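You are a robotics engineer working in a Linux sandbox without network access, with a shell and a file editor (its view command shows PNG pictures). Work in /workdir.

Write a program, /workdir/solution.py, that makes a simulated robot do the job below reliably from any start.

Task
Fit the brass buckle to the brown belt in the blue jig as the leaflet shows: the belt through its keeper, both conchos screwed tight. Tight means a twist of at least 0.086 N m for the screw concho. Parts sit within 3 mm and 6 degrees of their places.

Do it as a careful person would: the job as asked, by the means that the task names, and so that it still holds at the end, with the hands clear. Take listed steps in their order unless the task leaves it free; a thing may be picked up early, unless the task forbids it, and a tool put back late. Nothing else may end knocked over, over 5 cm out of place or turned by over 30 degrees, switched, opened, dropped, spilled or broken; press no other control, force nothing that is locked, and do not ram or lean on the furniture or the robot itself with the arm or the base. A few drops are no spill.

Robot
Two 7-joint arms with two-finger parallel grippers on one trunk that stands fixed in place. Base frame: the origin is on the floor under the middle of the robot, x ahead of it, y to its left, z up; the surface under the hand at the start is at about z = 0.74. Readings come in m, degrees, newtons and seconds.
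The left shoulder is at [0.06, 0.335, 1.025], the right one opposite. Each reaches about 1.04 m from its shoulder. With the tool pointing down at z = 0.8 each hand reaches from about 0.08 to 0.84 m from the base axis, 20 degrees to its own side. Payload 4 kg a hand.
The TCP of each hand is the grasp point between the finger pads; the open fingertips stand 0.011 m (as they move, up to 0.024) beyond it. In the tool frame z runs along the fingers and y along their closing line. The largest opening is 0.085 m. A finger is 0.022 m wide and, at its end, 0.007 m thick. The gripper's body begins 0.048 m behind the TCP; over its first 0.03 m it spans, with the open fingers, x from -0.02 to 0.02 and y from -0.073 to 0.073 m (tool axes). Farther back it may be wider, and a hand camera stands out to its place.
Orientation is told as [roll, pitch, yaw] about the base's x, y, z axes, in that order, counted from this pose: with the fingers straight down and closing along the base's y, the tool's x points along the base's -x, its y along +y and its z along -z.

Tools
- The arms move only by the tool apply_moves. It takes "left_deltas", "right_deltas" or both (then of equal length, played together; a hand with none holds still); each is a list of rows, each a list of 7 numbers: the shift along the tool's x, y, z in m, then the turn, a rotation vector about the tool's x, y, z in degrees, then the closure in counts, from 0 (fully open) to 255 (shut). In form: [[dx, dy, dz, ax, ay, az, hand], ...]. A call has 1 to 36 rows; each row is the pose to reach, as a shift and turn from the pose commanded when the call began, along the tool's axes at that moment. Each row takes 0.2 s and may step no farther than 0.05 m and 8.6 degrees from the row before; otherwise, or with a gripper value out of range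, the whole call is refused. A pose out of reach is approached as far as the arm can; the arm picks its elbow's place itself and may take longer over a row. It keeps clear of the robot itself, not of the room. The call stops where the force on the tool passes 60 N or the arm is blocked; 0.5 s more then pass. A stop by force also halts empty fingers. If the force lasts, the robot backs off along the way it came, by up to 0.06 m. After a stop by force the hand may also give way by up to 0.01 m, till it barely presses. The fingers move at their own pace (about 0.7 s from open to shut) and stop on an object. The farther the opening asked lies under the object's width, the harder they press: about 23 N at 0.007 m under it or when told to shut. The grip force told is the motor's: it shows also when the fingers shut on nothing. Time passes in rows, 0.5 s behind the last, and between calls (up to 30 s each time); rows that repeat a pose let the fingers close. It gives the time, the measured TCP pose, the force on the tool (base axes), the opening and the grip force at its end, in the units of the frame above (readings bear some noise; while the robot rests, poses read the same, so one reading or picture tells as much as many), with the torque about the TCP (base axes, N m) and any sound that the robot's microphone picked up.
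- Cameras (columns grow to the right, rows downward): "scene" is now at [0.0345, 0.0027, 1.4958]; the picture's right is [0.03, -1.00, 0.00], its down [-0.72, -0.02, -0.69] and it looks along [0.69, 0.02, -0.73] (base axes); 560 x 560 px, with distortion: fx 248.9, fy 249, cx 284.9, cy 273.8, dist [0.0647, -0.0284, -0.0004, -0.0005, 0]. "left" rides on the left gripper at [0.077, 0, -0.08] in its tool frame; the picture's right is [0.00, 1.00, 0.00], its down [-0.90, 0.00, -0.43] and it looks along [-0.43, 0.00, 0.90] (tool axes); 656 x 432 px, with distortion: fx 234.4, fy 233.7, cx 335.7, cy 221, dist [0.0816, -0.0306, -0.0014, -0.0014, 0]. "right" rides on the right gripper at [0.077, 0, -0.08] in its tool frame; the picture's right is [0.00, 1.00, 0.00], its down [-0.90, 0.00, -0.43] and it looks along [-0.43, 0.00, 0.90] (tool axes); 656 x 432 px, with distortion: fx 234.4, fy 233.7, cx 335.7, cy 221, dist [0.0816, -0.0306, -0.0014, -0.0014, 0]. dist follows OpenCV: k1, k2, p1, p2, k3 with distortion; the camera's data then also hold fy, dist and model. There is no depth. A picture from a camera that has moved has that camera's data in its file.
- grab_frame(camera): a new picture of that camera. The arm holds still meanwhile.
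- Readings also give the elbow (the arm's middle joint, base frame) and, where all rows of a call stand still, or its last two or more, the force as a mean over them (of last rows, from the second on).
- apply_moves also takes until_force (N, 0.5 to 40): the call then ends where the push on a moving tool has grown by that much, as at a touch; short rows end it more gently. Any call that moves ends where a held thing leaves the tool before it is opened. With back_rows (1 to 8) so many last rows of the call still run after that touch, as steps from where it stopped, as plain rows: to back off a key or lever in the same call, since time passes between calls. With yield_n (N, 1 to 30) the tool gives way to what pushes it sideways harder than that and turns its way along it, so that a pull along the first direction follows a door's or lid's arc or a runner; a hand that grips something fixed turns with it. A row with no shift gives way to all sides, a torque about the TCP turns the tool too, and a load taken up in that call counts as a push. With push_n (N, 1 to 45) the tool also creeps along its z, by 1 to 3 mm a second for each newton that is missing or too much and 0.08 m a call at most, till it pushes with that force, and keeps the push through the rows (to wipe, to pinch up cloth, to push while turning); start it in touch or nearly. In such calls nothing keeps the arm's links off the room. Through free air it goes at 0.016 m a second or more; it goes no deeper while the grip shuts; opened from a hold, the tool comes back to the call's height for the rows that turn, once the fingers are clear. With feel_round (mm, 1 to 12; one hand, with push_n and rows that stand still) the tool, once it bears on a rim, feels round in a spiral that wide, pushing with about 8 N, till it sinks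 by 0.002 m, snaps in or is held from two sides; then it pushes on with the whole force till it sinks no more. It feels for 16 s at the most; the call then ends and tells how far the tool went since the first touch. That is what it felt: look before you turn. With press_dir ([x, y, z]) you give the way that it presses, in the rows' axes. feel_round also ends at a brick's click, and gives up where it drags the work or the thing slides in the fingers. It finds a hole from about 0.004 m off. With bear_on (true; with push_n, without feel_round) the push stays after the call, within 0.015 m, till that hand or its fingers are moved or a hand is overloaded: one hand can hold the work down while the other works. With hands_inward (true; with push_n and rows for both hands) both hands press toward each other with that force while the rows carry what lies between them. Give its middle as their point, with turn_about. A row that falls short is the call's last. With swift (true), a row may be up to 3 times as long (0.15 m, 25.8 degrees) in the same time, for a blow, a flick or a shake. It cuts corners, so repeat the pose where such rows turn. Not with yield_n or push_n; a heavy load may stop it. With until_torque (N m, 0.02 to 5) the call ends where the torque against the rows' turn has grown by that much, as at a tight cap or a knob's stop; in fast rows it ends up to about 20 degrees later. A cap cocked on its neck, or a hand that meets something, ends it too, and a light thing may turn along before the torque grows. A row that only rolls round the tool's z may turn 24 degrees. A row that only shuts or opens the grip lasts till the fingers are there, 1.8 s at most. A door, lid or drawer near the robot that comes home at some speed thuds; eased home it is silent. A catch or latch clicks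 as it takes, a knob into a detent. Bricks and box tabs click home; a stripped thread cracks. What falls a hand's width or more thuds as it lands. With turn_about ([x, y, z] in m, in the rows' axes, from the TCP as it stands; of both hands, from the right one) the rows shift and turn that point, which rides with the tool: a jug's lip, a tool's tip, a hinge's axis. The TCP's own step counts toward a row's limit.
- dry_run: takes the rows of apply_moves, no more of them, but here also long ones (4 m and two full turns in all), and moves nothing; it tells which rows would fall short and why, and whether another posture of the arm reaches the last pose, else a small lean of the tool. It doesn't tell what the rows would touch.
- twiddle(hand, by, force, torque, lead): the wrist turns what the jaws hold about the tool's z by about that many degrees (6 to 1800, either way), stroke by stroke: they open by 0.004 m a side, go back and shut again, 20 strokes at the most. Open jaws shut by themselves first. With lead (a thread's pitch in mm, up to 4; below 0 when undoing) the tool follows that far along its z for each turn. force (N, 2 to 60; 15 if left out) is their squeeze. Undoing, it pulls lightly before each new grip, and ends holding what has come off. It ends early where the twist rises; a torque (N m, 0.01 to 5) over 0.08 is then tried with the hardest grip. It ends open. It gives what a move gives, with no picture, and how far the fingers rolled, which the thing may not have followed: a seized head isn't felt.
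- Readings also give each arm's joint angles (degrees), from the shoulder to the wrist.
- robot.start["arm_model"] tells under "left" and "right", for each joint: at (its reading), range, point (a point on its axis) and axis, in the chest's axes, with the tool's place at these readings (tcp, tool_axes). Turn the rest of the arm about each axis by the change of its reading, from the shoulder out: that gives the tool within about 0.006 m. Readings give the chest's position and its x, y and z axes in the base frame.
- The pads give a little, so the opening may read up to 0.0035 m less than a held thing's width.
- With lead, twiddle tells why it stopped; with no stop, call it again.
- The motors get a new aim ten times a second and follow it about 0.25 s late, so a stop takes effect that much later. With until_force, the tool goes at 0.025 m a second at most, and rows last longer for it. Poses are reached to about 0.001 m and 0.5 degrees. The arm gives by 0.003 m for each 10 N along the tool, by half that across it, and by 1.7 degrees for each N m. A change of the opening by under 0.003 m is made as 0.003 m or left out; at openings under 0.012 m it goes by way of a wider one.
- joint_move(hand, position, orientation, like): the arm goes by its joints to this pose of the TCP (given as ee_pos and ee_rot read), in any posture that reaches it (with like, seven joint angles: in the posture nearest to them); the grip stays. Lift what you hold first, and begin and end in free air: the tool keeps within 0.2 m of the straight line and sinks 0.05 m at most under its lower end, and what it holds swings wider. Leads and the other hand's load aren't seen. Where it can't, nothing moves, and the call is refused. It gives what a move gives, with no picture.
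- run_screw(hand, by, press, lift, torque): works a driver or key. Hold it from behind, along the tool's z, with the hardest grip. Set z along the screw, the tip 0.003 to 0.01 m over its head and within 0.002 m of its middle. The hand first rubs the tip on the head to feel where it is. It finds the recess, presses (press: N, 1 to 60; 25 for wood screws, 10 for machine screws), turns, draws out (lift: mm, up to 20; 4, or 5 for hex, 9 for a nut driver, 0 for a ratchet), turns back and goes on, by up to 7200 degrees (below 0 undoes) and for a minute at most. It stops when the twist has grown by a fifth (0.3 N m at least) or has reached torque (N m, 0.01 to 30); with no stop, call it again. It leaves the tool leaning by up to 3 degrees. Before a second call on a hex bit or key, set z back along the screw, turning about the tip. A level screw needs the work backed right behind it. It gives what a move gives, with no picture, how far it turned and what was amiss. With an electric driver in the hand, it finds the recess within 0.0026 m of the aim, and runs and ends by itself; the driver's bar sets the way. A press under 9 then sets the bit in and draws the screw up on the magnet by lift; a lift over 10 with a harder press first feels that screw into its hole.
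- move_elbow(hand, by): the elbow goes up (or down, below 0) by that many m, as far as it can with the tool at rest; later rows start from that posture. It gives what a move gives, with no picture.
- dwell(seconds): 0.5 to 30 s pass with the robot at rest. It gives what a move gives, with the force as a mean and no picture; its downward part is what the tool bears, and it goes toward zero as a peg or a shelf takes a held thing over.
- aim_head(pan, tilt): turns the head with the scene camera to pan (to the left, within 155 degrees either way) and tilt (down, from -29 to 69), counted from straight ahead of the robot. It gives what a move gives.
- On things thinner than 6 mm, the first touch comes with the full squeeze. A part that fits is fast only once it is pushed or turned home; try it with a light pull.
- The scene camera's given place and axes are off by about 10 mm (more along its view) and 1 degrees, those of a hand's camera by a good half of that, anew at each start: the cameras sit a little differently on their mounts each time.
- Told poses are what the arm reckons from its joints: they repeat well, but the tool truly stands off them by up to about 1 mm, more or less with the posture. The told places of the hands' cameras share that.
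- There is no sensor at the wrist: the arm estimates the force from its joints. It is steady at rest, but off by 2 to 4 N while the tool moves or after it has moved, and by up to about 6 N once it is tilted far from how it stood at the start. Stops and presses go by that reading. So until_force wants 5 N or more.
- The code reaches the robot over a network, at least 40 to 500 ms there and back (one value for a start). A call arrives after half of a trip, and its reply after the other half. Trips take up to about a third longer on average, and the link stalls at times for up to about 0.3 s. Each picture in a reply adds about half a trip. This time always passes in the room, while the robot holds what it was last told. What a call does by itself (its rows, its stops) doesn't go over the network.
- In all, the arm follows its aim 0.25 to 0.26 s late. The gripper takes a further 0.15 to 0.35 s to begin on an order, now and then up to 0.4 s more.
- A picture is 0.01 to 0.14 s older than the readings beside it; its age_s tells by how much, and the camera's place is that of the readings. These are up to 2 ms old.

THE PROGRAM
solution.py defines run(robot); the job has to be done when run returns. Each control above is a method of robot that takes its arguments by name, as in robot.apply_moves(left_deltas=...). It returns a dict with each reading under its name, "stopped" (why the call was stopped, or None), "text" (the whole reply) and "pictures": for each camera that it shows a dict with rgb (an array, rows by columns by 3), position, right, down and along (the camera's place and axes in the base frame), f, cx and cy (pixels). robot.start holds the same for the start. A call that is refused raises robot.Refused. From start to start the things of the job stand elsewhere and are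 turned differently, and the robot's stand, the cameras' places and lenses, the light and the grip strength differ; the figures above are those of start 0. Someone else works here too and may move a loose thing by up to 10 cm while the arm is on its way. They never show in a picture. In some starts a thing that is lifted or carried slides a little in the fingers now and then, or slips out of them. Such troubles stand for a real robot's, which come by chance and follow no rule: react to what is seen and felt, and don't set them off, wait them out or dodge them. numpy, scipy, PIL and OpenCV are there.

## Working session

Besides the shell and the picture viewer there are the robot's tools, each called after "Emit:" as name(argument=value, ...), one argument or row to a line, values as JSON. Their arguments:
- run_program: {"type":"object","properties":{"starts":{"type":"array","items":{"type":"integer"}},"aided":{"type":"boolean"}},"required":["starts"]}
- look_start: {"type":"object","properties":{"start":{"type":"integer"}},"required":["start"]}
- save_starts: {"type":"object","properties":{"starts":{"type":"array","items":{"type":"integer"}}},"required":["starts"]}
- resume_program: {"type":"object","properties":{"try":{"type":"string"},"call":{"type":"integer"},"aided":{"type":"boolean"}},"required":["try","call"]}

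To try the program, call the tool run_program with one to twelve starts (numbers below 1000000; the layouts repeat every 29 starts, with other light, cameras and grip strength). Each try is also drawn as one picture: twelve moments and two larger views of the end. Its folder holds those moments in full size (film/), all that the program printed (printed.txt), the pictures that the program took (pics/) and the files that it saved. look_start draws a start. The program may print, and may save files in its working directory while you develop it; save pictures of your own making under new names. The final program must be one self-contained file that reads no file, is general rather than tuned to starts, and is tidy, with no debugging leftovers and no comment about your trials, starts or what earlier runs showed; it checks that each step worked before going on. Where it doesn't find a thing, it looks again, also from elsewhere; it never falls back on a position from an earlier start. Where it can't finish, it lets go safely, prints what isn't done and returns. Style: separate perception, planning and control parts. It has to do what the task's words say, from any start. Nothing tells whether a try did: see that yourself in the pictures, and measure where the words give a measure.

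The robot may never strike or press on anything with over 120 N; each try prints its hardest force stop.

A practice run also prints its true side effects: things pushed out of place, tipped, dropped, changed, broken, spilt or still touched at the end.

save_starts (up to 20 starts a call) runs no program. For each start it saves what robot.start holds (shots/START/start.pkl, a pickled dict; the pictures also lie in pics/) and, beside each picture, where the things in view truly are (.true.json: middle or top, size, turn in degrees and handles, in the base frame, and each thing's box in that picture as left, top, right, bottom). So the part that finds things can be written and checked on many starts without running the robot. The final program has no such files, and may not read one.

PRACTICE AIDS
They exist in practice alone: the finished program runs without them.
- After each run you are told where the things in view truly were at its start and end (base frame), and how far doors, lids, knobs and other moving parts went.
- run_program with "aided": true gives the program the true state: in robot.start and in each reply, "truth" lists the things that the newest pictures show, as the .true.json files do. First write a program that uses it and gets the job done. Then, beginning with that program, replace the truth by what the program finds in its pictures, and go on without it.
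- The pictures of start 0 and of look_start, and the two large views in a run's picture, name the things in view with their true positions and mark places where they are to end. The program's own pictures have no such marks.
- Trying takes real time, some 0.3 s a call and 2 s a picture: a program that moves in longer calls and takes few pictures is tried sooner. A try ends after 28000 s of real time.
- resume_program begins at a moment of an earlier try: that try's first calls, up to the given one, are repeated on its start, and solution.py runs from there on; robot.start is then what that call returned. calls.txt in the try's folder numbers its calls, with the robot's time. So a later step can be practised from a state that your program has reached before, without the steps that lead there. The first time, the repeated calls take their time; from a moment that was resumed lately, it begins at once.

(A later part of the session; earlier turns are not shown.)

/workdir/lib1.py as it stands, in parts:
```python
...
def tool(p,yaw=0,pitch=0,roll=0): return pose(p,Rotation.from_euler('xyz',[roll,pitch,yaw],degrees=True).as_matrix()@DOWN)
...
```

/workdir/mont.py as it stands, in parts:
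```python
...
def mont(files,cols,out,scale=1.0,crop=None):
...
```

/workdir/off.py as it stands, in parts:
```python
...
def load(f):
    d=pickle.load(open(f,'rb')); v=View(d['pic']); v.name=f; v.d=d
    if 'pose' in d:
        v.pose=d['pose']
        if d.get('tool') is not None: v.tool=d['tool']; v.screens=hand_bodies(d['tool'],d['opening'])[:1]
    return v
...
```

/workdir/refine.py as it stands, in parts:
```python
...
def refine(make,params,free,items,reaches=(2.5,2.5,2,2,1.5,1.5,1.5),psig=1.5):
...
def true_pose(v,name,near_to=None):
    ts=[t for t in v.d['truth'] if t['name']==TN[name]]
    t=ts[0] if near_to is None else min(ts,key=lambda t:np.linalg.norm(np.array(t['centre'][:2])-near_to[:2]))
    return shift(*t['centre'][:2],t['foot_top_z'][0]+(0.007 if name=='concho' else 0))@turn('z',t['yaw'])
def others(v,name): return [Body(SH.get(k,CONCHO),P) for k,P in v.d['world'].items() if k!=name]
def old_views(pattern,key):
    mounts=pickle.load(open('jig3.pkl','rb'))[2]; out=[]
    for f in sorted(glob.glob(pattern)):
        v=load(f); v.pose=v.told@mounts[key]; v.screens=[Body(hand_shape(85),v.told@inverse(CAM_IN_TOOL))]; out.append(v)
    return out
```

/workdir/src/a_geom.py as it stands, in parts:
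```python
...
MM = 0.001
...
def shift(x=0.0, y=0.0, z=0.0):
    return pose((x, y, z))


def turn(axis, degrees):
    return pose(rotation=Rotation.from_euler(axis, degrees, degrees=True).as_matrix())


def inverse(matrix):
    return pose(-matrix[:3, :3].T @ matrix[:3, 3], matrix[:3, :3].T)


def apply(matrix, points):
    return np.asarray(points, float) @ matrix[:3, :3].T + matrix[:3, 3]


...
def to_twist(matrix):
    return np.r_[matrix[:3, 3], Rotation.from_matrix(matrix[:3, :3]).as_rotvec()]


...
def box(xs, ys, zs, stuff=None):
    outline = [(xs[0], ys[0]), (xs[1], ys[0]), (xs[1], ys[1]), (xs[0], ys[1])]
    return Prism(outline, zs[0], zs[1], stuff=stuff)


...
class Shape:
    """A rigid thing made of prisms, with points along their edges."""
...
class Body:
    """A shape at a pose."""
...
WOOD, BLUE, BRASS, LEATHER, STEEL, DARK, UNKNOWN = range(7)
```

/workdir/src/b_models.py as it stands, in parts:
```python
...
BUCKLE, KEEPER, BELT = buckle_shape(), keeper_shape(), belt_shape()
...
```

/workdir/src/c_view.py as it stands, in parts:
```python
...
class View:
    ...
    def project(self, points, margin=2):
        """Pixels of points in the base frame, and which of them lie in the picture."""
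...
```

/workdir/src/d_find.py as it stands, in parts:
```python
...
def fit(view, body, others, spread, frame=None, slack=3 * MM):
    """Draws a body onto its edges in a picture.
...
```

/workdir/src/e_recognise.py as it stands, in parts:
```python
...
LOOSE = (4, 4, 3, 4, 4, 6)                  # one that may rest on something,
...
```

View /workdir/v/m.png

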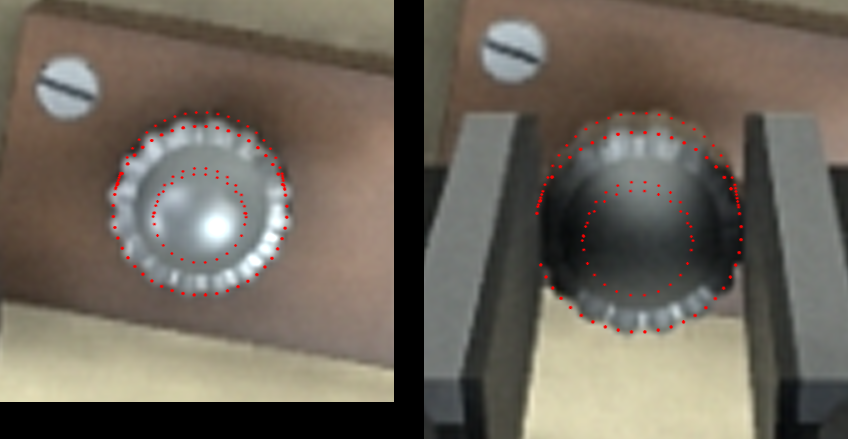

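```bash
cd /workdir; cat > crop.py <<'EOF'
"crop.py scale half file x y z(jig frame mm) ..."
from refine import *
def crop(v,p,half=45,scale=5,gain=1.5):
    c=v.project(p)[0].astype(int); im=cv2.getRectSubPix(v.rgb,(2*half,2*half),(float(c[0]),float(c[1])))
    return np.clip(cv2.resize(im,None,fx=scale,fy=scale,interpolation=cv2.INTER_CUBIC)*gain,0,255).astype(np.uint8)[:,:,::-1]
EOF
python3 - <<'EOF'
from crop import *
ims=[]
for n in (49,54,56,58,63,79,81,84):
    v=load(f'runs/017_start0/v{n:03d}.pkl'); ims.append(crop(v,true_pose(v,'keeper')[:3,3]+(0,0,0.007),48,5))
V=old_views('runs/004_start0/snap_j*.pkl','0r'); J=shift(0.7043,-0.0005,0.74)@turn('z',-90)
for i in (2,8,21,23): ims.append(crop(V[i],apply(J,(0.038,0,0.02)),60,4,2.2))
mont(ims,4,'v/m.png')
EOF
```

```text
(no output)
```

View /workdir/v/m.png

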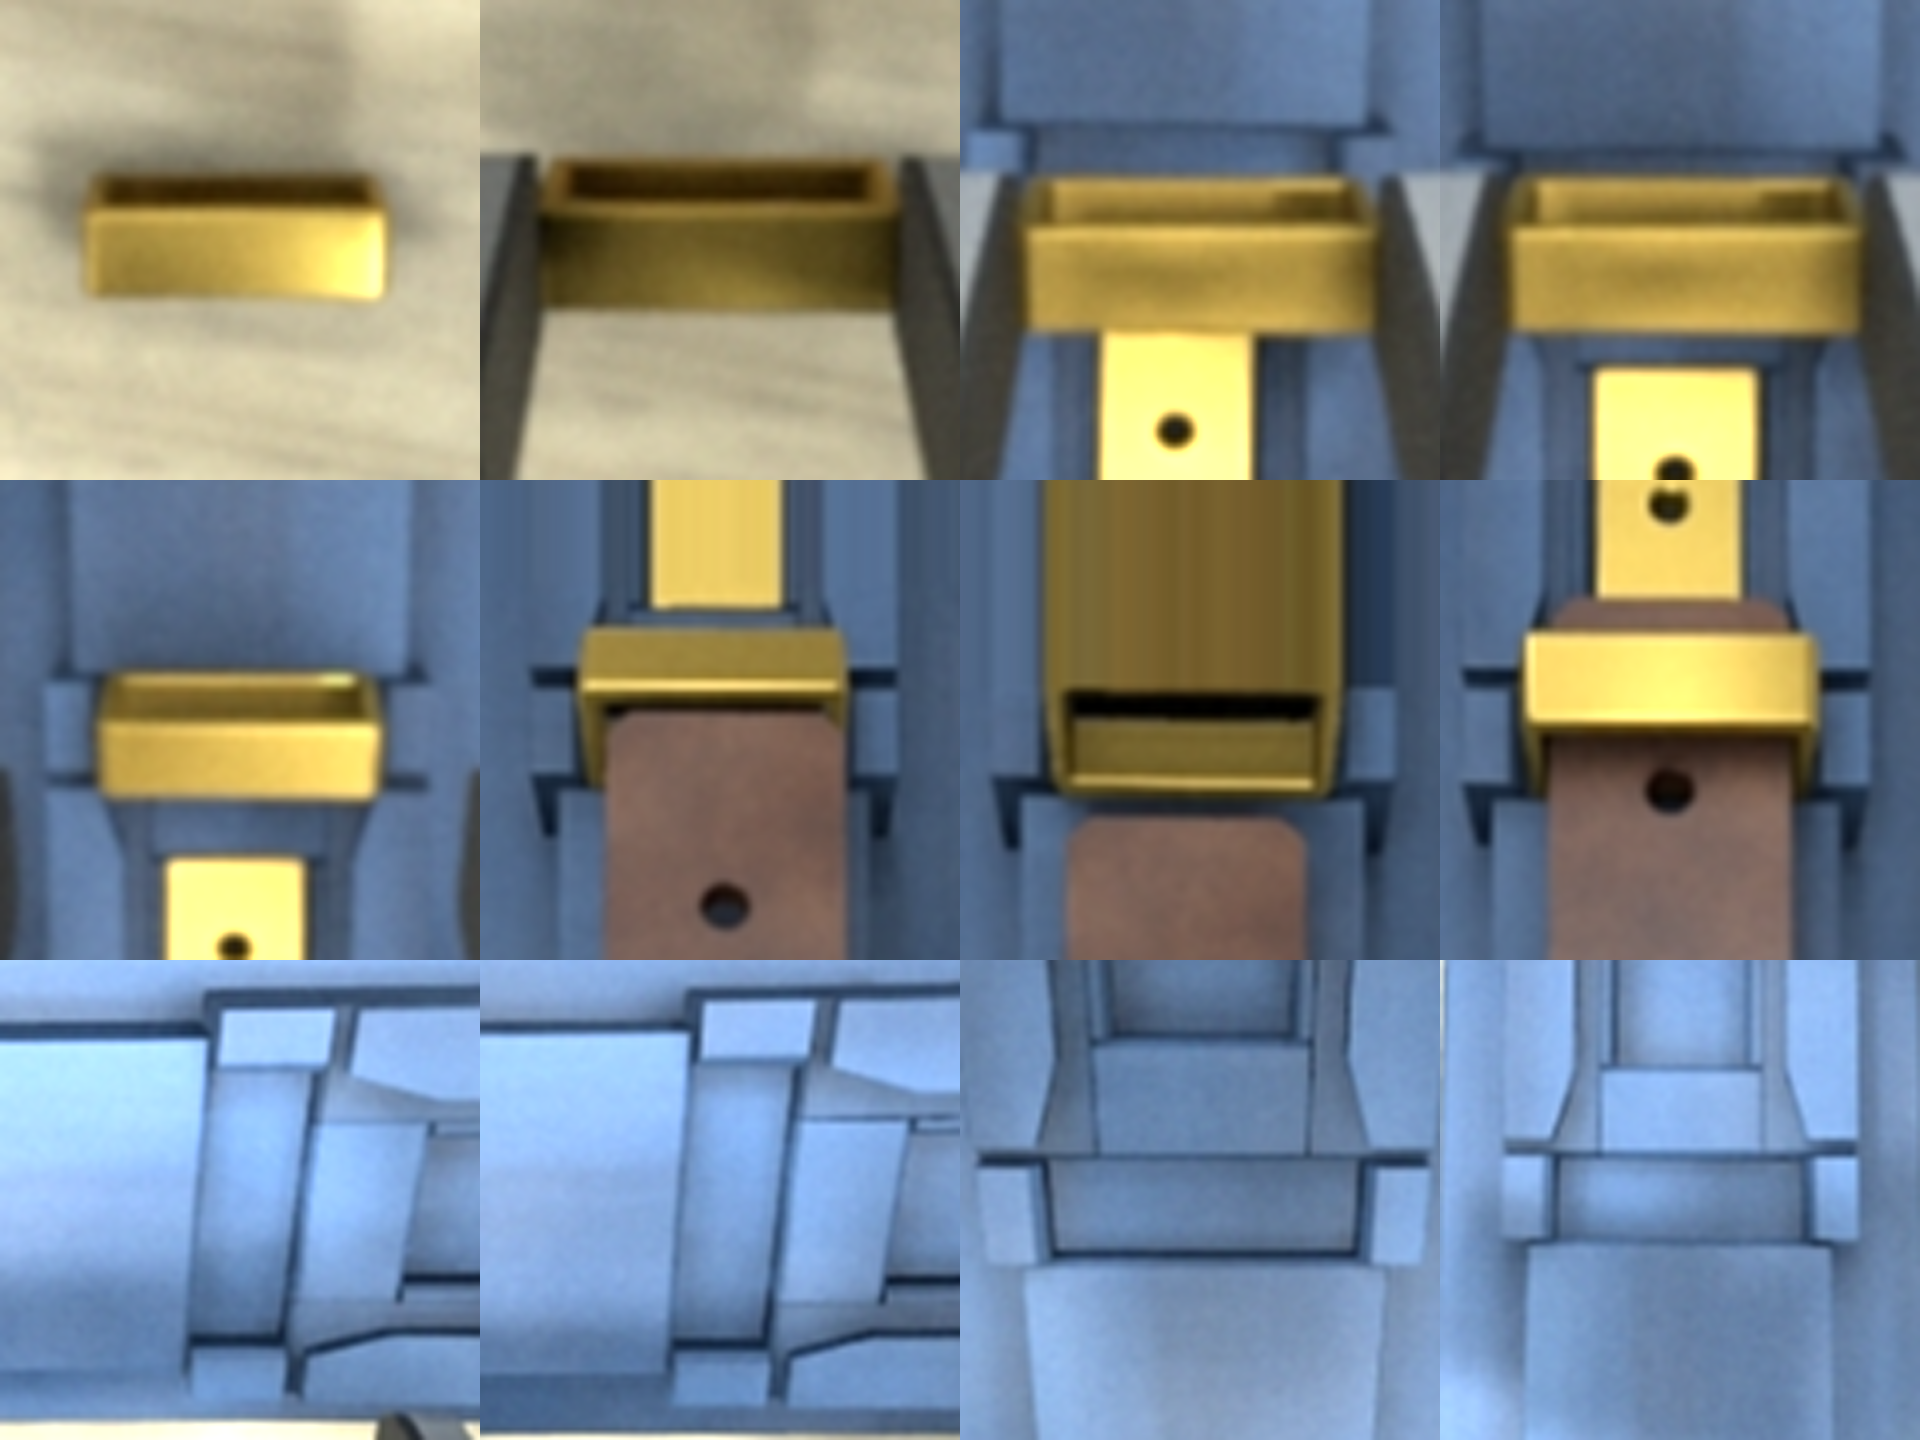

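```bash
cd /workdir; cat > t7.py <<'EOF'
from refine import *
def make(p):
    L,w,h,t,i,b=(p[k] for k in 'L w h t i b'.split())
    return Shape(BRASS,[box((-w,w),(-L,L),(p['z'],b)),box((-w,w),(-L,L),(h-t,h)),box((-w,w),(i,L),(b,h-t)),box((-w,w),(-L,-i),(b,h-t))],spacing=0.7*MM)
P=dict(L=19.03,w=5.9,h=14.2,t=1.9,i=17.2,b=2.05,z=0.1)
items=[]
for f in (47,49,54):
    v=load(f'runs/017_start0/v{f:03d}.pkl'); items.append(dict(view=v,pose=true_pose(v,'keeper'),others=others(v,'keeper'),sig=(0.7,0.7,0.4,0.2,0.2,0.6)))
for f,t in ((56,5.2),(58,3.4)):
    v=load(f'runs/017_start0/v{f:03d}.pkl'); v0=load('runs/017_start0/v054.pkl'); inh=inverse(v0.tool)@true_pose(v0,'keeper')
    items.append(dict(view=v,pose=v.tool@inh,others=others(v,'keeper'),sig=(0.7,0.7,0.4,0.2,0.2,0.6)))
for f in (84,87,90,95):
    v=load(f'runs/017_start0/v{f:03d}.pkl'); print(f,[t for t in v.d['truth'] if t['name']=='belt keeper'])
for v in old_views('runs/005_start1/snap_k*.pkl','1l'):
    items.append(dict(view=v,pose=shift(0.571,0.377,0.74)@turn('z',123),others=[],sig=(0.7,0.7,0.4,0.2,0.2,0.6)))
for v in old_views('runs/004_start0/snap_k*.pkl','0r'):
    items.append(dict(view=v,pose=shift(0.662,0.275,0.74)@turn('z',11),others=[],sig=(0.7,0.7,0.4,0.2,0.2,0.6)))
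keep=[]
for it in items:
    f=fit(it['view'],Body(KEEPER,it['pose']),it['others'],(2,2,0.1,0.1,0.1,1)); print(round(f.match,2),(to_twist(inverse(it['pose'])@f.pose)*U).round(1),(to_twist(inverse(it['pose'])@fit(it['view'],Body(KEEPER,it['pose']),it['others'],LOOSE).pose)*U).round(1))
    if f.match>0.4: keep.append(it)
sh=refine(make,P,list(P),keep)
for it in keep:
    f=fit(it['view'],Body(sh,it['pose']),it['others'],(2,2,0.1,0.1,0.1,1)); print(round(f.match,2),(to_twist(inverse(it['pose'])@f.pose)*U).round(1),(to_twist(inverse(it['pose'])@fit(it['view'],Body(sh,it['pose']),it['others'],LOOSE).pose)*U).round(1))
EOF
python3 t7.py
```

```text
84 [{'name': 'belt keeper', 'centre': [0.706, -0.038, 0.769], 'size': [0.012, 0.039, 0.015], 'yaw': -90.0, 'tilt': 0, 'foot_top_z': [0.761, 0.776]}]
87 [{'name': 'belt keeper', 'centre': [0.705, -0.038, 0.769], 'size': [0.012, 0.039, 0.015], 'yaw': -90.0, 'tilt': 0, 'foot_top_z': [0.761, 0.776]}]
90 [{'name': 'belt keeper', 'centre': [0.705, -0.038, 0.769], 'size': [0.012, 0.039, 0.015], 'yaw': -90.0, 'tilt': 0, 'foot_top_z': [0.761, 0.776]}]
95 [{'name': 'belt keeper', 'centre': [0.705, -0.038, 0.769], 'size': [0.012, 0.039, 0.015], 'yaw': -90.0, 'tilt': 0, 'foot_top_z': [0.761, 0.776]}]
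0.84 [ 2.2  1.6 -0.   0.   0.   0.2] [ 2.   1.8 -0.6  0.9  0.4 -0. ]
0.74 [ 1.6  0.6 -0.  -0.   0.   0.5] [-0.5  0.7 -0.6 -0.2  8.8  1.2]
0.84 [ 1.9 -0.  -0.   0.   0.  -0.3] [-2.2  1.4 -6.1  5.2  3.  -3.1]
0.89 [ 1.4  1.4 -0.1  0.   0.   0.2] [-0.6  0.7 -2.3  4.   3.5 -1.9]
0.87 [ 1.7 -0.2 -0.1 -0.   0.  -0.3] [-0.5  0.5 -3.1 -3.7  2.1  1.8]
0.63 [-0.6  0.3 -0.1  0.   0.  -0.6] [-1.8  0.4 -1.2  1.6  1.9 -1.6]
0.71 [-1.2  0.2 -0.1  0.   0.  -0.5] [-3.5 -0.  -1.4 -0.4  2.1  0.5]
0.61 [-0.6  0.5 -0.1 -0.   0.   0.4] [-1.1  1.2 -4.8 -3.1  0.6  0. ]
0.87 [-0.9  1.8 -0.  -0.   0.1 -0.8] [-1.2  2.7 -1.5 -1.8  1.3 -0.5]
0.63 [-0.2 -0.1 -0.1  0.  -0.  -1.4] [ 1.  -0.1 -1.   0.2  0.8 -1. ]
0.52 [-1.2 -0.3 -0.1  0.   0.   0.1] [ 1.  -1.9 -3.1 -1.5  1.  -1.2]
0.85 [-0.8  0.6 -0.1 -0.  -0.  -0. ] [ 4.3  2.5 -3.1  0.2 -0.8  0.9]
0.84 [-0.4  0.5 -0.  -0.  -0.   0.1] [ 4.2  2.4 -2.9  0.1 -1.   0.8]
0.94 [ 0.2  0.8 -0.  -0.  -0.   0.8] [ 4.3  2.5 -2.9 -0.2 -0.3  1. ]
0.92 [-0.3  0.6 -0.  -0.  -0.  -0. ] [ 3.9  2.2 -2.8  0.4 -0.5  1. ]
0.95 [-0.2  0.6 -0.  -0.  -0.   0.7] [ 4.   2.3 -2.8 -0.4 -0.5  0.6]
0.94 [ 0.4  0.7 -0.  -0.   0.  -0.1] [ 4.9  2.8 -3.1  0.5  0.4  0.9]
0.95 [-0.5  0.5 -0.1 -0.  -0.   0.2] [ 4.   2.8 -3.   0.4 -0.8  1.3]
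L=18.96(0.04)  w=5.86(0.02)  h=14.07(0.16)  t=1.83(0.05)  i=17.04(0.06)  b=2.04(0.17)  z=0.08(0.18)
match [0.85, 0.76, 0.85, 0.92, 0.93, 0.89, 0.92, 0.79, 0.89, 0.64, 0.81, 0.88, 0.93, 0.98, 0.98, 0.98, 0.97, 0.99]
0.85 [ 2.   1.3  0.  -0.   0.   0. ] [ 2.6  1.3  3.  -1.6  0.3  0.4]
0.81 [ 1.4  0.8  0.  -0.   0.   1. ] [1.  0.8 1.7 0.2 5.8 1. ]
0.86 [ 1.5  0.4 -0.  -0.   0.  -0.3] [-1.7  1.5 -5.4  4.6 -0.1 -2.9]
0.91 [ 1.   0.9 -0.1  0.   0.   0.2] [ 0.6  0.8  0.2  3.9  2.9 -2. ]
0.93 [ 1.3  0.3 -0.1 -0.   0.  -0.2] [ 0.7  0.5 -0.7 -3.9  1.2  2. ]
0.91 [-0.9  0.2  0.1  0.   0.  -0.3] [-0.4  0.5  1.1  1.4  1.6 -1.5]
0.9 [-1.   0.2  0.   0.   0.  -0.1] [-0.8  0.2  0.3  0.3  1.8 -0.7]
0.77 [-0.6  0.2 -0.  -0.   0.  -0.1] [-0.9  0.3 -2.2 -3.3  0.3  0. ]
0.93 [-0.8  0.1  0.  -0.   0.  -0.8] [-1.1  0.2  0.3 -2.   1.2 -0.5]
0.64 [-0.3 -0.3  0.1  0.   0.  -0.8] [-1.1 -0.3  0.4  0.   0.6 -1.2]
0.8 [-0.9 -0.2 -0.1  0.   0.  -0.2] [-0.3 -0.8 -0.9 -0.7  0.3 -0.8]
0.88 [-0.6  0.9 -0.  -0.  -0.   0.3] [-0.7  0.8  0.2 -0.6 -0.6 -0.3]
0.93 [-0.   0.9  0.  -0.  -0.   0.6] [-0.4  0.7  0.3 -0.8 -0.7 -0.5]
0.98 [ 0.2  1.   0.  -0.  -0.   0.9] [-0.6  0.6  0.6 -1.3 -0.1 -0.6]
0.98 [-0.1  0.9  0.  -0.  -0.   0.3] [-0.8  0.5  0.6 -0.5 -0.3 -0.3]
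0.98 [-0.   0.9  0.  -0.  -0.   0.8] [-0.9  0.5  0.6 -1.1 -0.3 -0.5]
0.97 [ 0.5  1.1  0.  -0.   0.   0.1] [ 0.   0.9  0.2 -0.4  0.6 -0.4]
0.99 [-0.4  0.7  0.  -0.  -0.   0.5] [-0.5  0.6  0.1 -0.7 -0.7 -0.3]
```

```bash
cd /workdir && wc -l src/*.py && cat src/a_geom.py src/b_models.py src/c_view.py
```

```text
  183 src/a_geom.py
   90 src/b_models.py
  175 src/c_view.py
  139 src/d_find.py
   83 src/e_recognise.py
  264 src/f_plan.py
  124 src/g_arm.py
  390 src/h_job.py
 1448 total
"""Fits the brass buckle to the brown belt in the blue jig.

The order is the leaflet's: buckle into the jig, keeper into its slot, belt
through the keeper, then both conchos.  Lengths are in m and angles in degrees
unless noted; a pose is a 4 x 4 matrix.
"""
from dataclasses import dataclass
from functools import cached_property, lru_cache, partial
from itertools import product

import cv2
import numpy as np
from scipy import ndimage
from scipy.optimize import least_squares
from scipy.spatial.transform import Rotation

MM = 0.001


# ============================================================== geometry

def pose(position=(0, 0, 0), rotation=np.eye(3)):
    matrix = np.eye(4)
    matrix[:3, :3] = rotation
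    matrix[:3, 3] = position
    return matrix


def shift(x=0.0, y=0.0, z=0.0):
    return pose((x, y, z))


def turn(axis, degrees):
    return pose(rotation=Rotation.from_euler(axis, degrees, degrees=True).as_matrix())


def inverse(matrix):
    return pose(-matrix[:3, :3].T @ matrix[:3, 3], matrix[:3, :3].T)


def apply(matrix, points):
    return np.asarray(points, float) @ matrix[:3, :3].T + matrix[:3, 3]


def from_twist(twist):
    """The pose for a shift (m) followed by a rotation vector (rad)."""
    return pose(twist[:3], Rotation.from_rotvec(twist[3:]).as_matrix())


def to_twist(matrix):
    return np.r_[matrix[:3, 3], Rotation.from_matrix(matrix[:3, :3]).as_rotvec()]


def unit(vectors):
    return vectors / (np.linalg.norm(vectors, axis=-1, keepdims=True) + 1e-12)


def wrap(degrees):
    return (degrees + 180.0) % 360.0 - 180.0


def heading(matrix):
    """The direction of a pose's x axis, seen from above."""
    return np.degrees(np.arctan2(matrix[1, 0], matrix[0, 0]))


def tilt(matrix):
    return np.degrees(np.arccos(np.clip(matrix[2, 2], -1.0, 1.0)))


def offset(first, second):
    """How far two poses are apart, as a distance and an angle."""
    twist = to_twist(inverse(first) @ second)
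    return np.linalg.norm(twist[:3]), np.degrees(np.linalg.norm(twist[3:]))


def grid(xs, ys):
    return np.stack(np.meshgrid(xs, ys), -1)


class Prism:
    """A convex outline drawn out along an axis; all given in mm."""

    def __init__(self, outline, low, high, axis="z", stuff=None):
        outline = np.asarray(outline, float)
        count = len(outline)
        order = {"x": [2, 0, 1], "y": [0, 2, 1], "z": [0, 1, 2]}[axis]
        rings = [np.c_[outline, np.full(count, end)][:, order] for end in (low, high)]
        self.stuff = stuff
        self.corners = np.vstack(rings) * MM
        here, ahead = np.arange(count), (np.arange(count) + 1) % count
        along = np.array([0.0, 0.0, 1.0])[order]
        sides = np.cross(self.corners[ahead] - self.corners[here], along)
        normals = unit(np.vstack([sides, along, along]))
        anchors = self.corners[np.r_[here, 0, count]]
        inward = ((anchors - self.corners.mean(0)) * normals).sum(1) < 0
        normals[inward] *= -1
        self.normals, self.offsets = normals, (normals * anchors).sum(1)
        ends = np.full(count, count)
        # Each edge: its two corners, then its two faces.
        self.edges = np.vstack([np.c_[here, ahead, here, ends],
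                                np.c_[here + count, ahead + count, here, ends + 1],
                                np.c_[ahead, ahead + count, here, ahead]])

    def cast(self, origin, rays):
        """Distance along each ray to the solid (inf for a miss) and the face that it meets."""
        slope = rays @ self.normals.T
        slope[np.abs(slope) < 1e-9] = 1e-9
        reach = (self.offsets - self.normals @ origin) / slope
        entries = np.where(slope < 0, reach, -np.inf)
        near, far = entries.max(1), np.where(slope > 0, reach, np.inf).min(1)
        return np.where((near <= far) & (near > 0), near, np.inf), entries.argmax(1)


def box(xs, ys, zs, stuff=None):
    outline = [(xs[0], ys[0]), (xs[1], ys[0]), (xs[1], ys[1]), (xs[0], ys[1])]
    return Prism(outline, zs[0], zs[1], stuff=stuff)


def circle(radius, centre=(0, 0), sides=24):
    angles = np.arange(sides) * 2 * np.pi / sides
    return np.c_[np.cos(angles), np.sin(angles)] * radius + centre


class Shape:
    """A rigid thing made of prisms, with points along their edges."""

    def __init__(self, stuff, prisms, spacing=1.5 * MM):
        self.stuff, self.prisms = stuff, prisms
        for prism in prisms:
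            prism.stuff = stuff if prism.stuff is None else prism.stuff
        self.corners = np.vstack([prism.corners for prism in prisms])
        self.middle = (self.corners.min(0) + self.corners.max(0)) / 2
        self.radius = np.linalg.norm(self.corners - self.middle, axis=1).max()
        points, tangents, faces = [], [], []
        for prism in prisms:
            for first, second, face_a, face_b in prism.edges:
                start, span = prism.corners[first], prism.corners[second] - prism.corners[first]
                count = max(1, int(np.linalg.norm(span) / spacing))
                for share in (np.arange(count) + 0.5) / count:
                    points.append(start + share * span)
                    tangents.append(span)
                    faces.append(prism.normals[[face_a, face_b]])
        self.points, self.tangents, self.faces = np.array(points), unit(np.array(tangents)), np.array(faces)


@dataclass
class Body:
    """A shape at a pose."""
    shape: Shape
    pose: np.ndarray

    @property
    def middle(self):
        return apply(self.pose, self.shape.middle)

    @property
    def corners(self):
        return apply(self.pose, self.shape.corners)

    @property
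    def points(self):
        return apply(self.pose, self.shape.points)


def cast(bodies, origin, rays):
    """For unit rays from one origin: the distance, normal, material and body of what they meet."""
    depth, normals = np.full(len(rays), np.inf), np.zeros((len(rays), 3))
    stuff, owner = np.full(len(rays), WOOD), np.full(len(rays), -1)
    for index, body in enumerate(bodies):
        start, local = apply(inverse(body.pose), origin), rays @ body.pose[:3, :3]
        towards = body.shape.middle - start
        near = np.flatnonzero(towards @ towards - (local @ towards) ** 2 < body.shape.radius ** 2)
        for prism in body.shape.prisms if len(near) else ():
            distance, face = prism.cast(start, local[near])
            closer = distance < depth[near]
            hit = near[closer]
            depth[hit], stuff[hit], owner[hit] = distance[closer], prism.stuff, index
            normals[hit] = prism.normals[face[closer]] @ body.pose[:3, :3].T
    return depth, normals, stuff, owner


WOOD, BLUE, BRASS, LEATHER, STEEL, DARK, UNKNOWN = range(7)


# ============================================================== the things and their sizes

def jig_shape():
    """Origin on the table under the base's middle; x runs from the end stop towards the belt's coil."""
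    prisms = [box((-135, 135), (-41.7, 41.7), (0, 13)),
              box((-131.3, 17.6), (-12.8, 12.8), (13, 19.6)),
              Prism([(-131.3, 19.6), (-120, 19.6), (-120, 23.4), (-122, 24.6), (-131.3, 24.6)], -12.8, 12.8, "y"),
              box((17.6, 31), (-11.6, 11.6), (13, 23.4)),
              box((31, 45.6), (-20.5, 20.5), (13, 19.6)),
              box((45.6, 130.2), (-23.8, 23.8), (13, 23.9))]
    for side in (1, -1):
        ledge = np.array([(10.7, 13), (27.8, 13), (27.8, 23.9), (11.6, 23.9), (10.7, 21.7)])
        rail = np.array([(-67.3, 16.8), (-67.3, 27.8), (29.4, 27.8), (29.4, 20.2), (18.1, 16.8)])
        slot_end = np.array([(20.5, 13), (27.8, 13), (27.8, 25.9), (21.3, 25.9), (20.5, 24.5)])
        prisms += [Prism(ledge * (side, 1), -67.3, 31, "x"), Prism(rail * (1, side), 23.9, 26.6),
                   Prism(slot_end * (side, 1), 32, 45, "x")]
        prisms += [Prism(circle(4, (x, side * 33.1), 12), 13, 13.3, stuff=STEEL) for x in (-125, 123)]
    return Shape(BLUE, prisms, spacing=2 * MM)


def holder_shape():
    screws = [Prism(circle(4, (side * 45, -side * 11), 12), 15.6, 16, stuff=STEEL) for side in (1, -1)]
    return Shape(LEATHER, [box((-52, 52), (-19, 19), (0, 15.6)), *screws])


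def buckle_shape():
    """Origin on the underside; x runs from the frame towards the tang's end."""
    prisms = [box((-18.7, 67.7), (-9.9, 9.9), (0, 3.6)), box((-24.1, -18.7), (-22.5, 22.5), (0, 8.1)),
              Prism([(-68, -17.9), (-68, 17.9), (-62.9, 22.5), (-62.9, -22.5)], 0, 8.1),
              box((-62.9, -24.1), (17.2, 22.5), (0, 8.1)), box((-62.9, -24.1), (-22.5, -17.2), (0, 8.1)),
              box((-68, -21), (-1, 1), (8.1, 11.2))]
    prisms += [Prism(circle(2.8, (x, 0), 10), -0.05, 3.65, stuff=DARK) for x in TANG_HOLES]
    return Shape(BRASS, prisms, spacing=1 * MM)


def keeper_shape():
    """Origin on the underside; the belt goes through along x."""
    return Shape(BRASS, [box((-6, 6), (-19.3, 19.3), (0, 2)), box((-6, 6), (-19.3, 19.3), (12.5, 14.5)),
                         box((-6, 6), (17.2, 19.3), (2, 12.5)), box((-6, 6), (-19.3, -17.2), (2, 12.5))],
                 spacing=0.7 * MM)


def belt_shape():
    """Origin on the underside; x runs from the tip towards the coil."""
    strap = [(-99.5, -13), (-99.5, 13), (-96.5, 16), (67, 16), (67, -16), (-96.5, -16)]
    holes = [Prism(circle(3.5, (x, 0), 10), -0.05, 3.85, stuff=UNKNOWN) for x in BELT_HOLES]
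    return Shape(LEATHER, [Prism(strap, 0, 3.8), Prism(circle(32, (67, 34), 36), -16, 16, "y"), *holes])


def concho_shape():
    """Origin under the head: a knurled rim that looks dark, a bright domed top and the shank."""
    return Shape(STEEL, [Prism(circle(10.5), 0, 7.3, stuff=DARK), Prism(circle(10.5), 7.3, 7.5),
                         Prism(circle(5.5, sides=12), 7.5, 10.2), Prism(circle(2.5, sides=8), -7, 0, stuff=DARK)],
                 spacing=1 * MM)


def tip_length(opening):
    """How far the fingertips stand beyond the TCP: they swing forward as they shut."""
    return np.sqrt((57.1 * MM) ** 2 - (opening / 2 - 5.5 * MM) ** 2) - 32.5 * MM


@lru_cache(maxsize=None)
def hand_shape(opening_mm):
    """The gripper in the tool's frame: palm, wrist, camera, and each finger with its two links."""
    def link(start, end, half):
        span = unit(np.subtract(end, start)) * half
        across = span[::-1] * (1, -1)
        return np.array([start - span + across, start - span - across, end + span - across, end + span + across])

    face, tip = opening_mm / 2, tip_length(opening_mm * MM) / MM
    swing = np.radians(41.1) - np.arcsin((face - 4.9) / 57.1)
    knuckle = np.array([30.6 + 31.7 * np.cos(swing - 0.12), -83.5 + 31.7 * np.sin(swing - 0.12)])
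    pieces = [(np.array([(face, tip), (face + 7.5, tip), (face + 7.5, tip - 38), (face, tip - 38)]), 11),
              (np.array([(face + 7, tip - 9), (face + 11, tip - 12), (face + 20, tip - 40), (face + 30, tip - 47),
                         (face + 28, tip - 57), (face + 2, tip - 48)]), 11),
              (link((12.7, -77), (face + 7.8, tip - 45), 6.5), 19.5),
              (link(knuckle, (face + 25.3, tip - 51), 7), 14)]
    prisms = [Prism(outline * (side, 1), -half, half, "x") for outline, half in pieces for side in (1, -1)]
    prisms += [Prism([(-16, -66), (16, -66), (38, -90), (38, -140), (-38, -140), (-38, -90)], -42, 42, "y"),
               Prism(circle(55, sides=12), -300, -140)]
    return Shape(UNKNOWN, prisms, spacing=5 * MM)


TANG_HOLES = (9.8, 53.8)        # mm along the buckle
BELT_HOLES = (-71.8, -27.8)     # mm along the belt
JIG, HOLDER, CONCHO = jig_shape(), holder_shape(), concho_shape()
BUCKLE, KEEPER, BELT = buckle_shape(), keeper_shape(), belt_shape()
CAMERA = Shape(UNKNOWN, [box((40, 105), (-25, 25), (-115, -68))], spacing=8 * MM)


# ============================================================== perception: pictures and edges

TABLE = 0.74
WOOD_TINT = np.array([0.08, 0.22, 5.05])


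class View:
    """One picture, its lens, the camera's pose and the robot's own parts that stand in the way."""

    def __init__(self, picture):
        self.rgb = picture["rgb"].astype(np.float32)
        self.focal = np.array([picture["f"], picture.get("fy", picture["f"])])
        self.centre = np.array([picture["cx"], picture["cy"]])
        self.lens = np.array(picture.get("dist", np.zeros(5)), float)
        left, _, right = np.linalg.svd(np.c_[picture["right"], picture["down"], picture["along"]])
        self.told = pose(picture["position"], left @ right)
        self.pose = self.told
        self.screens = []
        radii = np.linspace(0.0, 1.65, 166)
        growth = 1 + 3 * self.lens[0] * radii ** 2 + 5 * self.lens[1] * radii ** 4 + 7 * self.lens[4] * radii ** 6
        self.widest = radii[np.cumprod(growth > 0.55) > 0].max()

    def _bend(self, flat):
        k1, k2, p1, p2, k3 = self.lens
        x, y = flat[..., 0], flat[..., 1]
        square = x * x + y * y
        gain = 1 + square * (k1 + square * (k2 + square * k3))
        return np.stack([x * gain + 2 * p1 * x * y + p2 * (square + 2 * x * x),
                         y * gain + p1 * (square + 2 * y * y) + 2 * p2 * x * y], -1)

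    def project(self, points, margin=2):
        """Pixels of points in the base frame, and which of them lie in the picture."""
        local = apply(inverse(self.pose), points)
        flat = local[..., :2] / np.maximum(local[..., 2:], 1e-3)
        inside = np.linalg.norm(flat, axis=-1) < self.widest
        pixels = self._bend(np.where(inside[..., None], flat, 0.0)) * self.focal + self.centre
        size = np.array(self.rgb.shape[1::-1]) - 1
        return pixels, inside & (pixels >= margin).all(-1) & (pixels <= size - margin).all(-1)

    def local_rays(self, pixels):
        bent = (np.asarray(pixels, float) - self.centre) / self.focal
        flat = bent.copy()
        for _ in range(10):
            flat = np.clip(flat + bent - self._bend(flat), -2.0, 2.0)
        return unit(np.concatenate([flat, np.ones_like(flat[..., :1])], -1))

    def rays(self, pixels):
        return self.local_rays(pixels) @ self.pose[:3, :3].T

    def cast(self, bodies, pixels):
        return cast(bodies, self.pose[:3, 3], self.rays(pixels))

    def at_height(self, pixels, height):
        rays, origin = self.rays(pixels), self.pose[:3, 3]
        return origin + rays * (height - origin[2]) / np.minimum(rays[..., 2:], -1e-3)

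    def sample(self, pixels, image=None):
        """Values at a two-dimensional array of pixels."""
        pixels = pixels.astype(np.float32)
        return cv2.remap(self.rgb if image is None else image, pixels[..., 0], pixels[..., 1],
                         cv2.INTER_LINEAR, borderMode=cv2.BORDER_REPLICATE)

    def covered(self, bodies):
        """The pixels that these bodies take up, with a little to spare."""
        rows, columns = self.rgb.shape[:2]
        pixels = grid(np.arange(1, columns, 3), np.arange(1, rows, 3))
        hit = (self.cast(bodies, pixels.reshape(-1, 2))[3] >= 0).reshape(pixels.shape[:2])
        mask = cv2.resize(hit.astype(np.uint8), (columns, rows), interpolation=cv2.INTER_NEAREST)
        return cv2.dilate(mask, np.ones((5, 5), np.uint8)) > 0

    @cached_property
    def tints(self):
        """How much redder, yellower and brighter each pixel is than the table's wood (as logarithms)."""
        logs = np.log(cv2.GaussianBlur(self.rgb, (0, 0), 0.7) + 8)
        tints = np.dstack([logs[..., 0] - logs[..., 1], logs[..., 1] - logs[..., 2], logs[..., 1]])
        spots = grid(np.arange(0.42, 0.85, 0.008), np.arange(-0.45, 0.55, 0.008)).reshape(-1, 2)
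        pixels, inside = self.project(np.c_[spots, np.full(len(spots), TABLE)])
        seen = tints[tuple(pixels[inside].astype(int).T[::-1])]
        woody = seen[(np.abs(seen - WOOD_TINT) < (0.13, 0.16, 0.6)).all(1)]
        return (tints - (np.median(woody, axis=0) if len(woody) > 50 else WOOD_TINT)).astype(np.float32)

    def share(self, stuff):
        """How much each pixel looks like a material, from 0 to 1."""
        red, yellow, bright = np.moveaxis(self.tints, 2, 0)
        tests = {BRASS: lambda: [(yellow - 1.2 * red, 0.08, 0.24), (yellow, -0.04, 0.08)],
                 LEATHER: lambda: [(red - 0.6 * yellow, 0.06, 0.15), (red, 0.0, 0.07)],
                 BLUE: lambda: [(-yellow, 0.25, 0.35), (-red, 0.08, 0.17)],
                 STEEL: lambda: [(-yellow, 0.04, 0.12), (bright, -0.6, -0.35), (-np.abs(red + 0.06), -0.14, -0.08)],
                 WOOD: lambda: [(-np.abs(yellow), -0.17, -0.1), (-np.abs(red), -0.11, -0.06)]}[stuff]()
        return np.min([np.clip((value - low) / (high - low), 0, 1) for value, low, high in tests], axis=0)


@dataclass
class Edges:
    """Edge points of a shape, each with the plane through the camera in which it was seen."""
    index: np.ndarray
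    planes: np.ndarray
    weights: np.ndarray
    expected: int

    def errors(self, local_points):
        """How far, in pixels, these points in the camera's frame lie off their planes."""
        return (self.planes * unit(local_points)).sum(1)


COLOURS = np.array([(150, 138, 105), (45, 66, 100), (140, 108, 36), (80, 50, 42),
                    (170, 172, 175), (32, 33, 34), (128, 128, 128)], float)


def clear_edges(view, body, others, margin=2.2):
    """The edge points of a body that are in plain sight and have no second edge within a margin of pixels.

    Gives their indices, pixels, directions across the edge and the materials on both sides."""
    shape, origin = body.shape, view.pose[:3, 3]
    points = body.points
    facing = np.einsum("nfk,nk->nf", shape.faces, (origin - points) @ body.pose[:3, :3]) > 0
    sharp = (shape.faces[:, 0] * shape.faces[:, 1]).sum(1) < 0.8
    pixels, inside = view.project(points, margin=6)
    index = np.flatnonzero(inside & facing.any(1) & (sharp | ~facing.all(1)))
    bodies = [body, *others]
    distance = np.linalg.norm(points[index] - origin, axis=1)
    index = index[cast(bodies, origin, unit(points[index] - origin))[0] > distance - 0.3 * MM]
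    pixels = pixels[index]
    along = view.project(points[index] + 0.1 * MM * shape.tangents[index] @ body.pose[:3, :3].T)[0] - pixels
    across = unit(along)[:, ::-1] * (1, -1)
    probes = pixels + np.array([-margin, -0.3, 0.3, margin])[:, None, None] * across
    depth, normals, stuff, _ = view.cast(bodies, probes.reshape(-1, 2))
    depth, normals, stuff = np.minimum(depth, 9).reshape(4, -1), normals.reshape(4, -1, 3), stuff.reshape(4, -1)

    def alike(a, b, step):
        return ((stuff[a] == stuff[b]) & (np.linalg.norm(normals[a] - normals[b], axis=1) < 0.55)
                & (np.abs(depth[a] - depth[b]) < step))

    good = alike(0, 1, 5 * MM) & alike(2, 3, 5 * MM) & ~alike(1, 2, 2.5 * MM) & (stuff != UNKNOWN).all(0)
    return index[good], pixels[good], across[good], stuff[1:3, good].T


def find_edges(view, body, others, reach, creases=True, margin=2.2):
    """Looks for each of a body's edge points within a reach of pixels."""
    index, pixels, across, stuff = clear_edges(view, body, others, margin)
    mixed = stuff[:, 0] != stuff[:, 1]
    if not creases:
        index, pixels, across, stuff, mixed = (a[mixed] for a in (index, pixels, across, stuff, mixed))
    if not len(index):
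        return Edges(index, np.zeros((0, 3)), np.zeros(0), 0)
    step = 0.25
    offsets = np.arange(-reach - 3, reach + 3 + step, step)
    along = across[:, ::-1] * (1, -1)
    line = pixels[:, None] + offsets[None, :, None] * across[:, None]
    profile = np.mean([view.sample(line + side * along[:, None]) for side in (-1, 0, 1)], axis=0)
    slope = ndimage.gaussian_filter1d(profile, 0.6 / step, axis=1, order=1, mode="nearest") / step
    size = np.linalg.norm(slope, axis=2)

    # Between two materials the change of colour has to go the expected way.
    logs = np.log(profile + 12)
    change = ndimage.gaussian_filter1d(logs, 1.0 / step, axis=1, order=1, mode="nearest") / step
    wanted = np.log(COLOURS[stuff[:, 1]] + 12) - np.log(COLOURS[stuff[:, 0]] + 12)
    shade = np.where(np.isin(stuff, (DARK, STEEL)).any(1), 0.0, 0.85)[:, None]
    wanted = unit(wanted - shade * wanted.mean(1, keepdims=True))
    change = change - shade[:, None] * change.mean(2, keepdims=True)
    score = np.where(mixed[:, None], np.einsum("nsk,nk->ns", change, wanted) / 0.02, size / 3.0)

    peak = (size[:, 1:-1] >= size[:, :-2]) & (size[:, 1:-1] > size[:, 2:]) & (np.abs(offsets[1:-1]) <= reach)
    ranking = np.where(peak, score[:, 1:-1] * np.exp(-0.5 * (offsets[1:-1] / reach) ** 2), 0.0)
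    best, rows = ranking.argmax(1) + 1, np.arange(len(index))
    before, top, after = (size[rows, best + side] for side in (-1, 0, 1))
    offset = offsets[best] + step * 0.5 * (before - after) / np.minimum(before - 2 * top + after, -1e-6)
    found = (ranking.max(1) > 0) & (score[rows, best] > 1.0)
    spot = pixels + np.where(found, offset, 0.0)[:, None] * across
    planes = unit(np.cross(view.local_rays(spot - 0.5 * along), view.local_rays(spot + 0.5 * along)))
    planes /= (planes * view.local_rays(spot + across)).sum(1, keepdims=True)
    weights = np.clip(top / 12.0, 0.2, 1.0) * np.where(mixed, 1.0, 0.6)
    return Edges(index[found], planes[found], weights[found], len(index))
```

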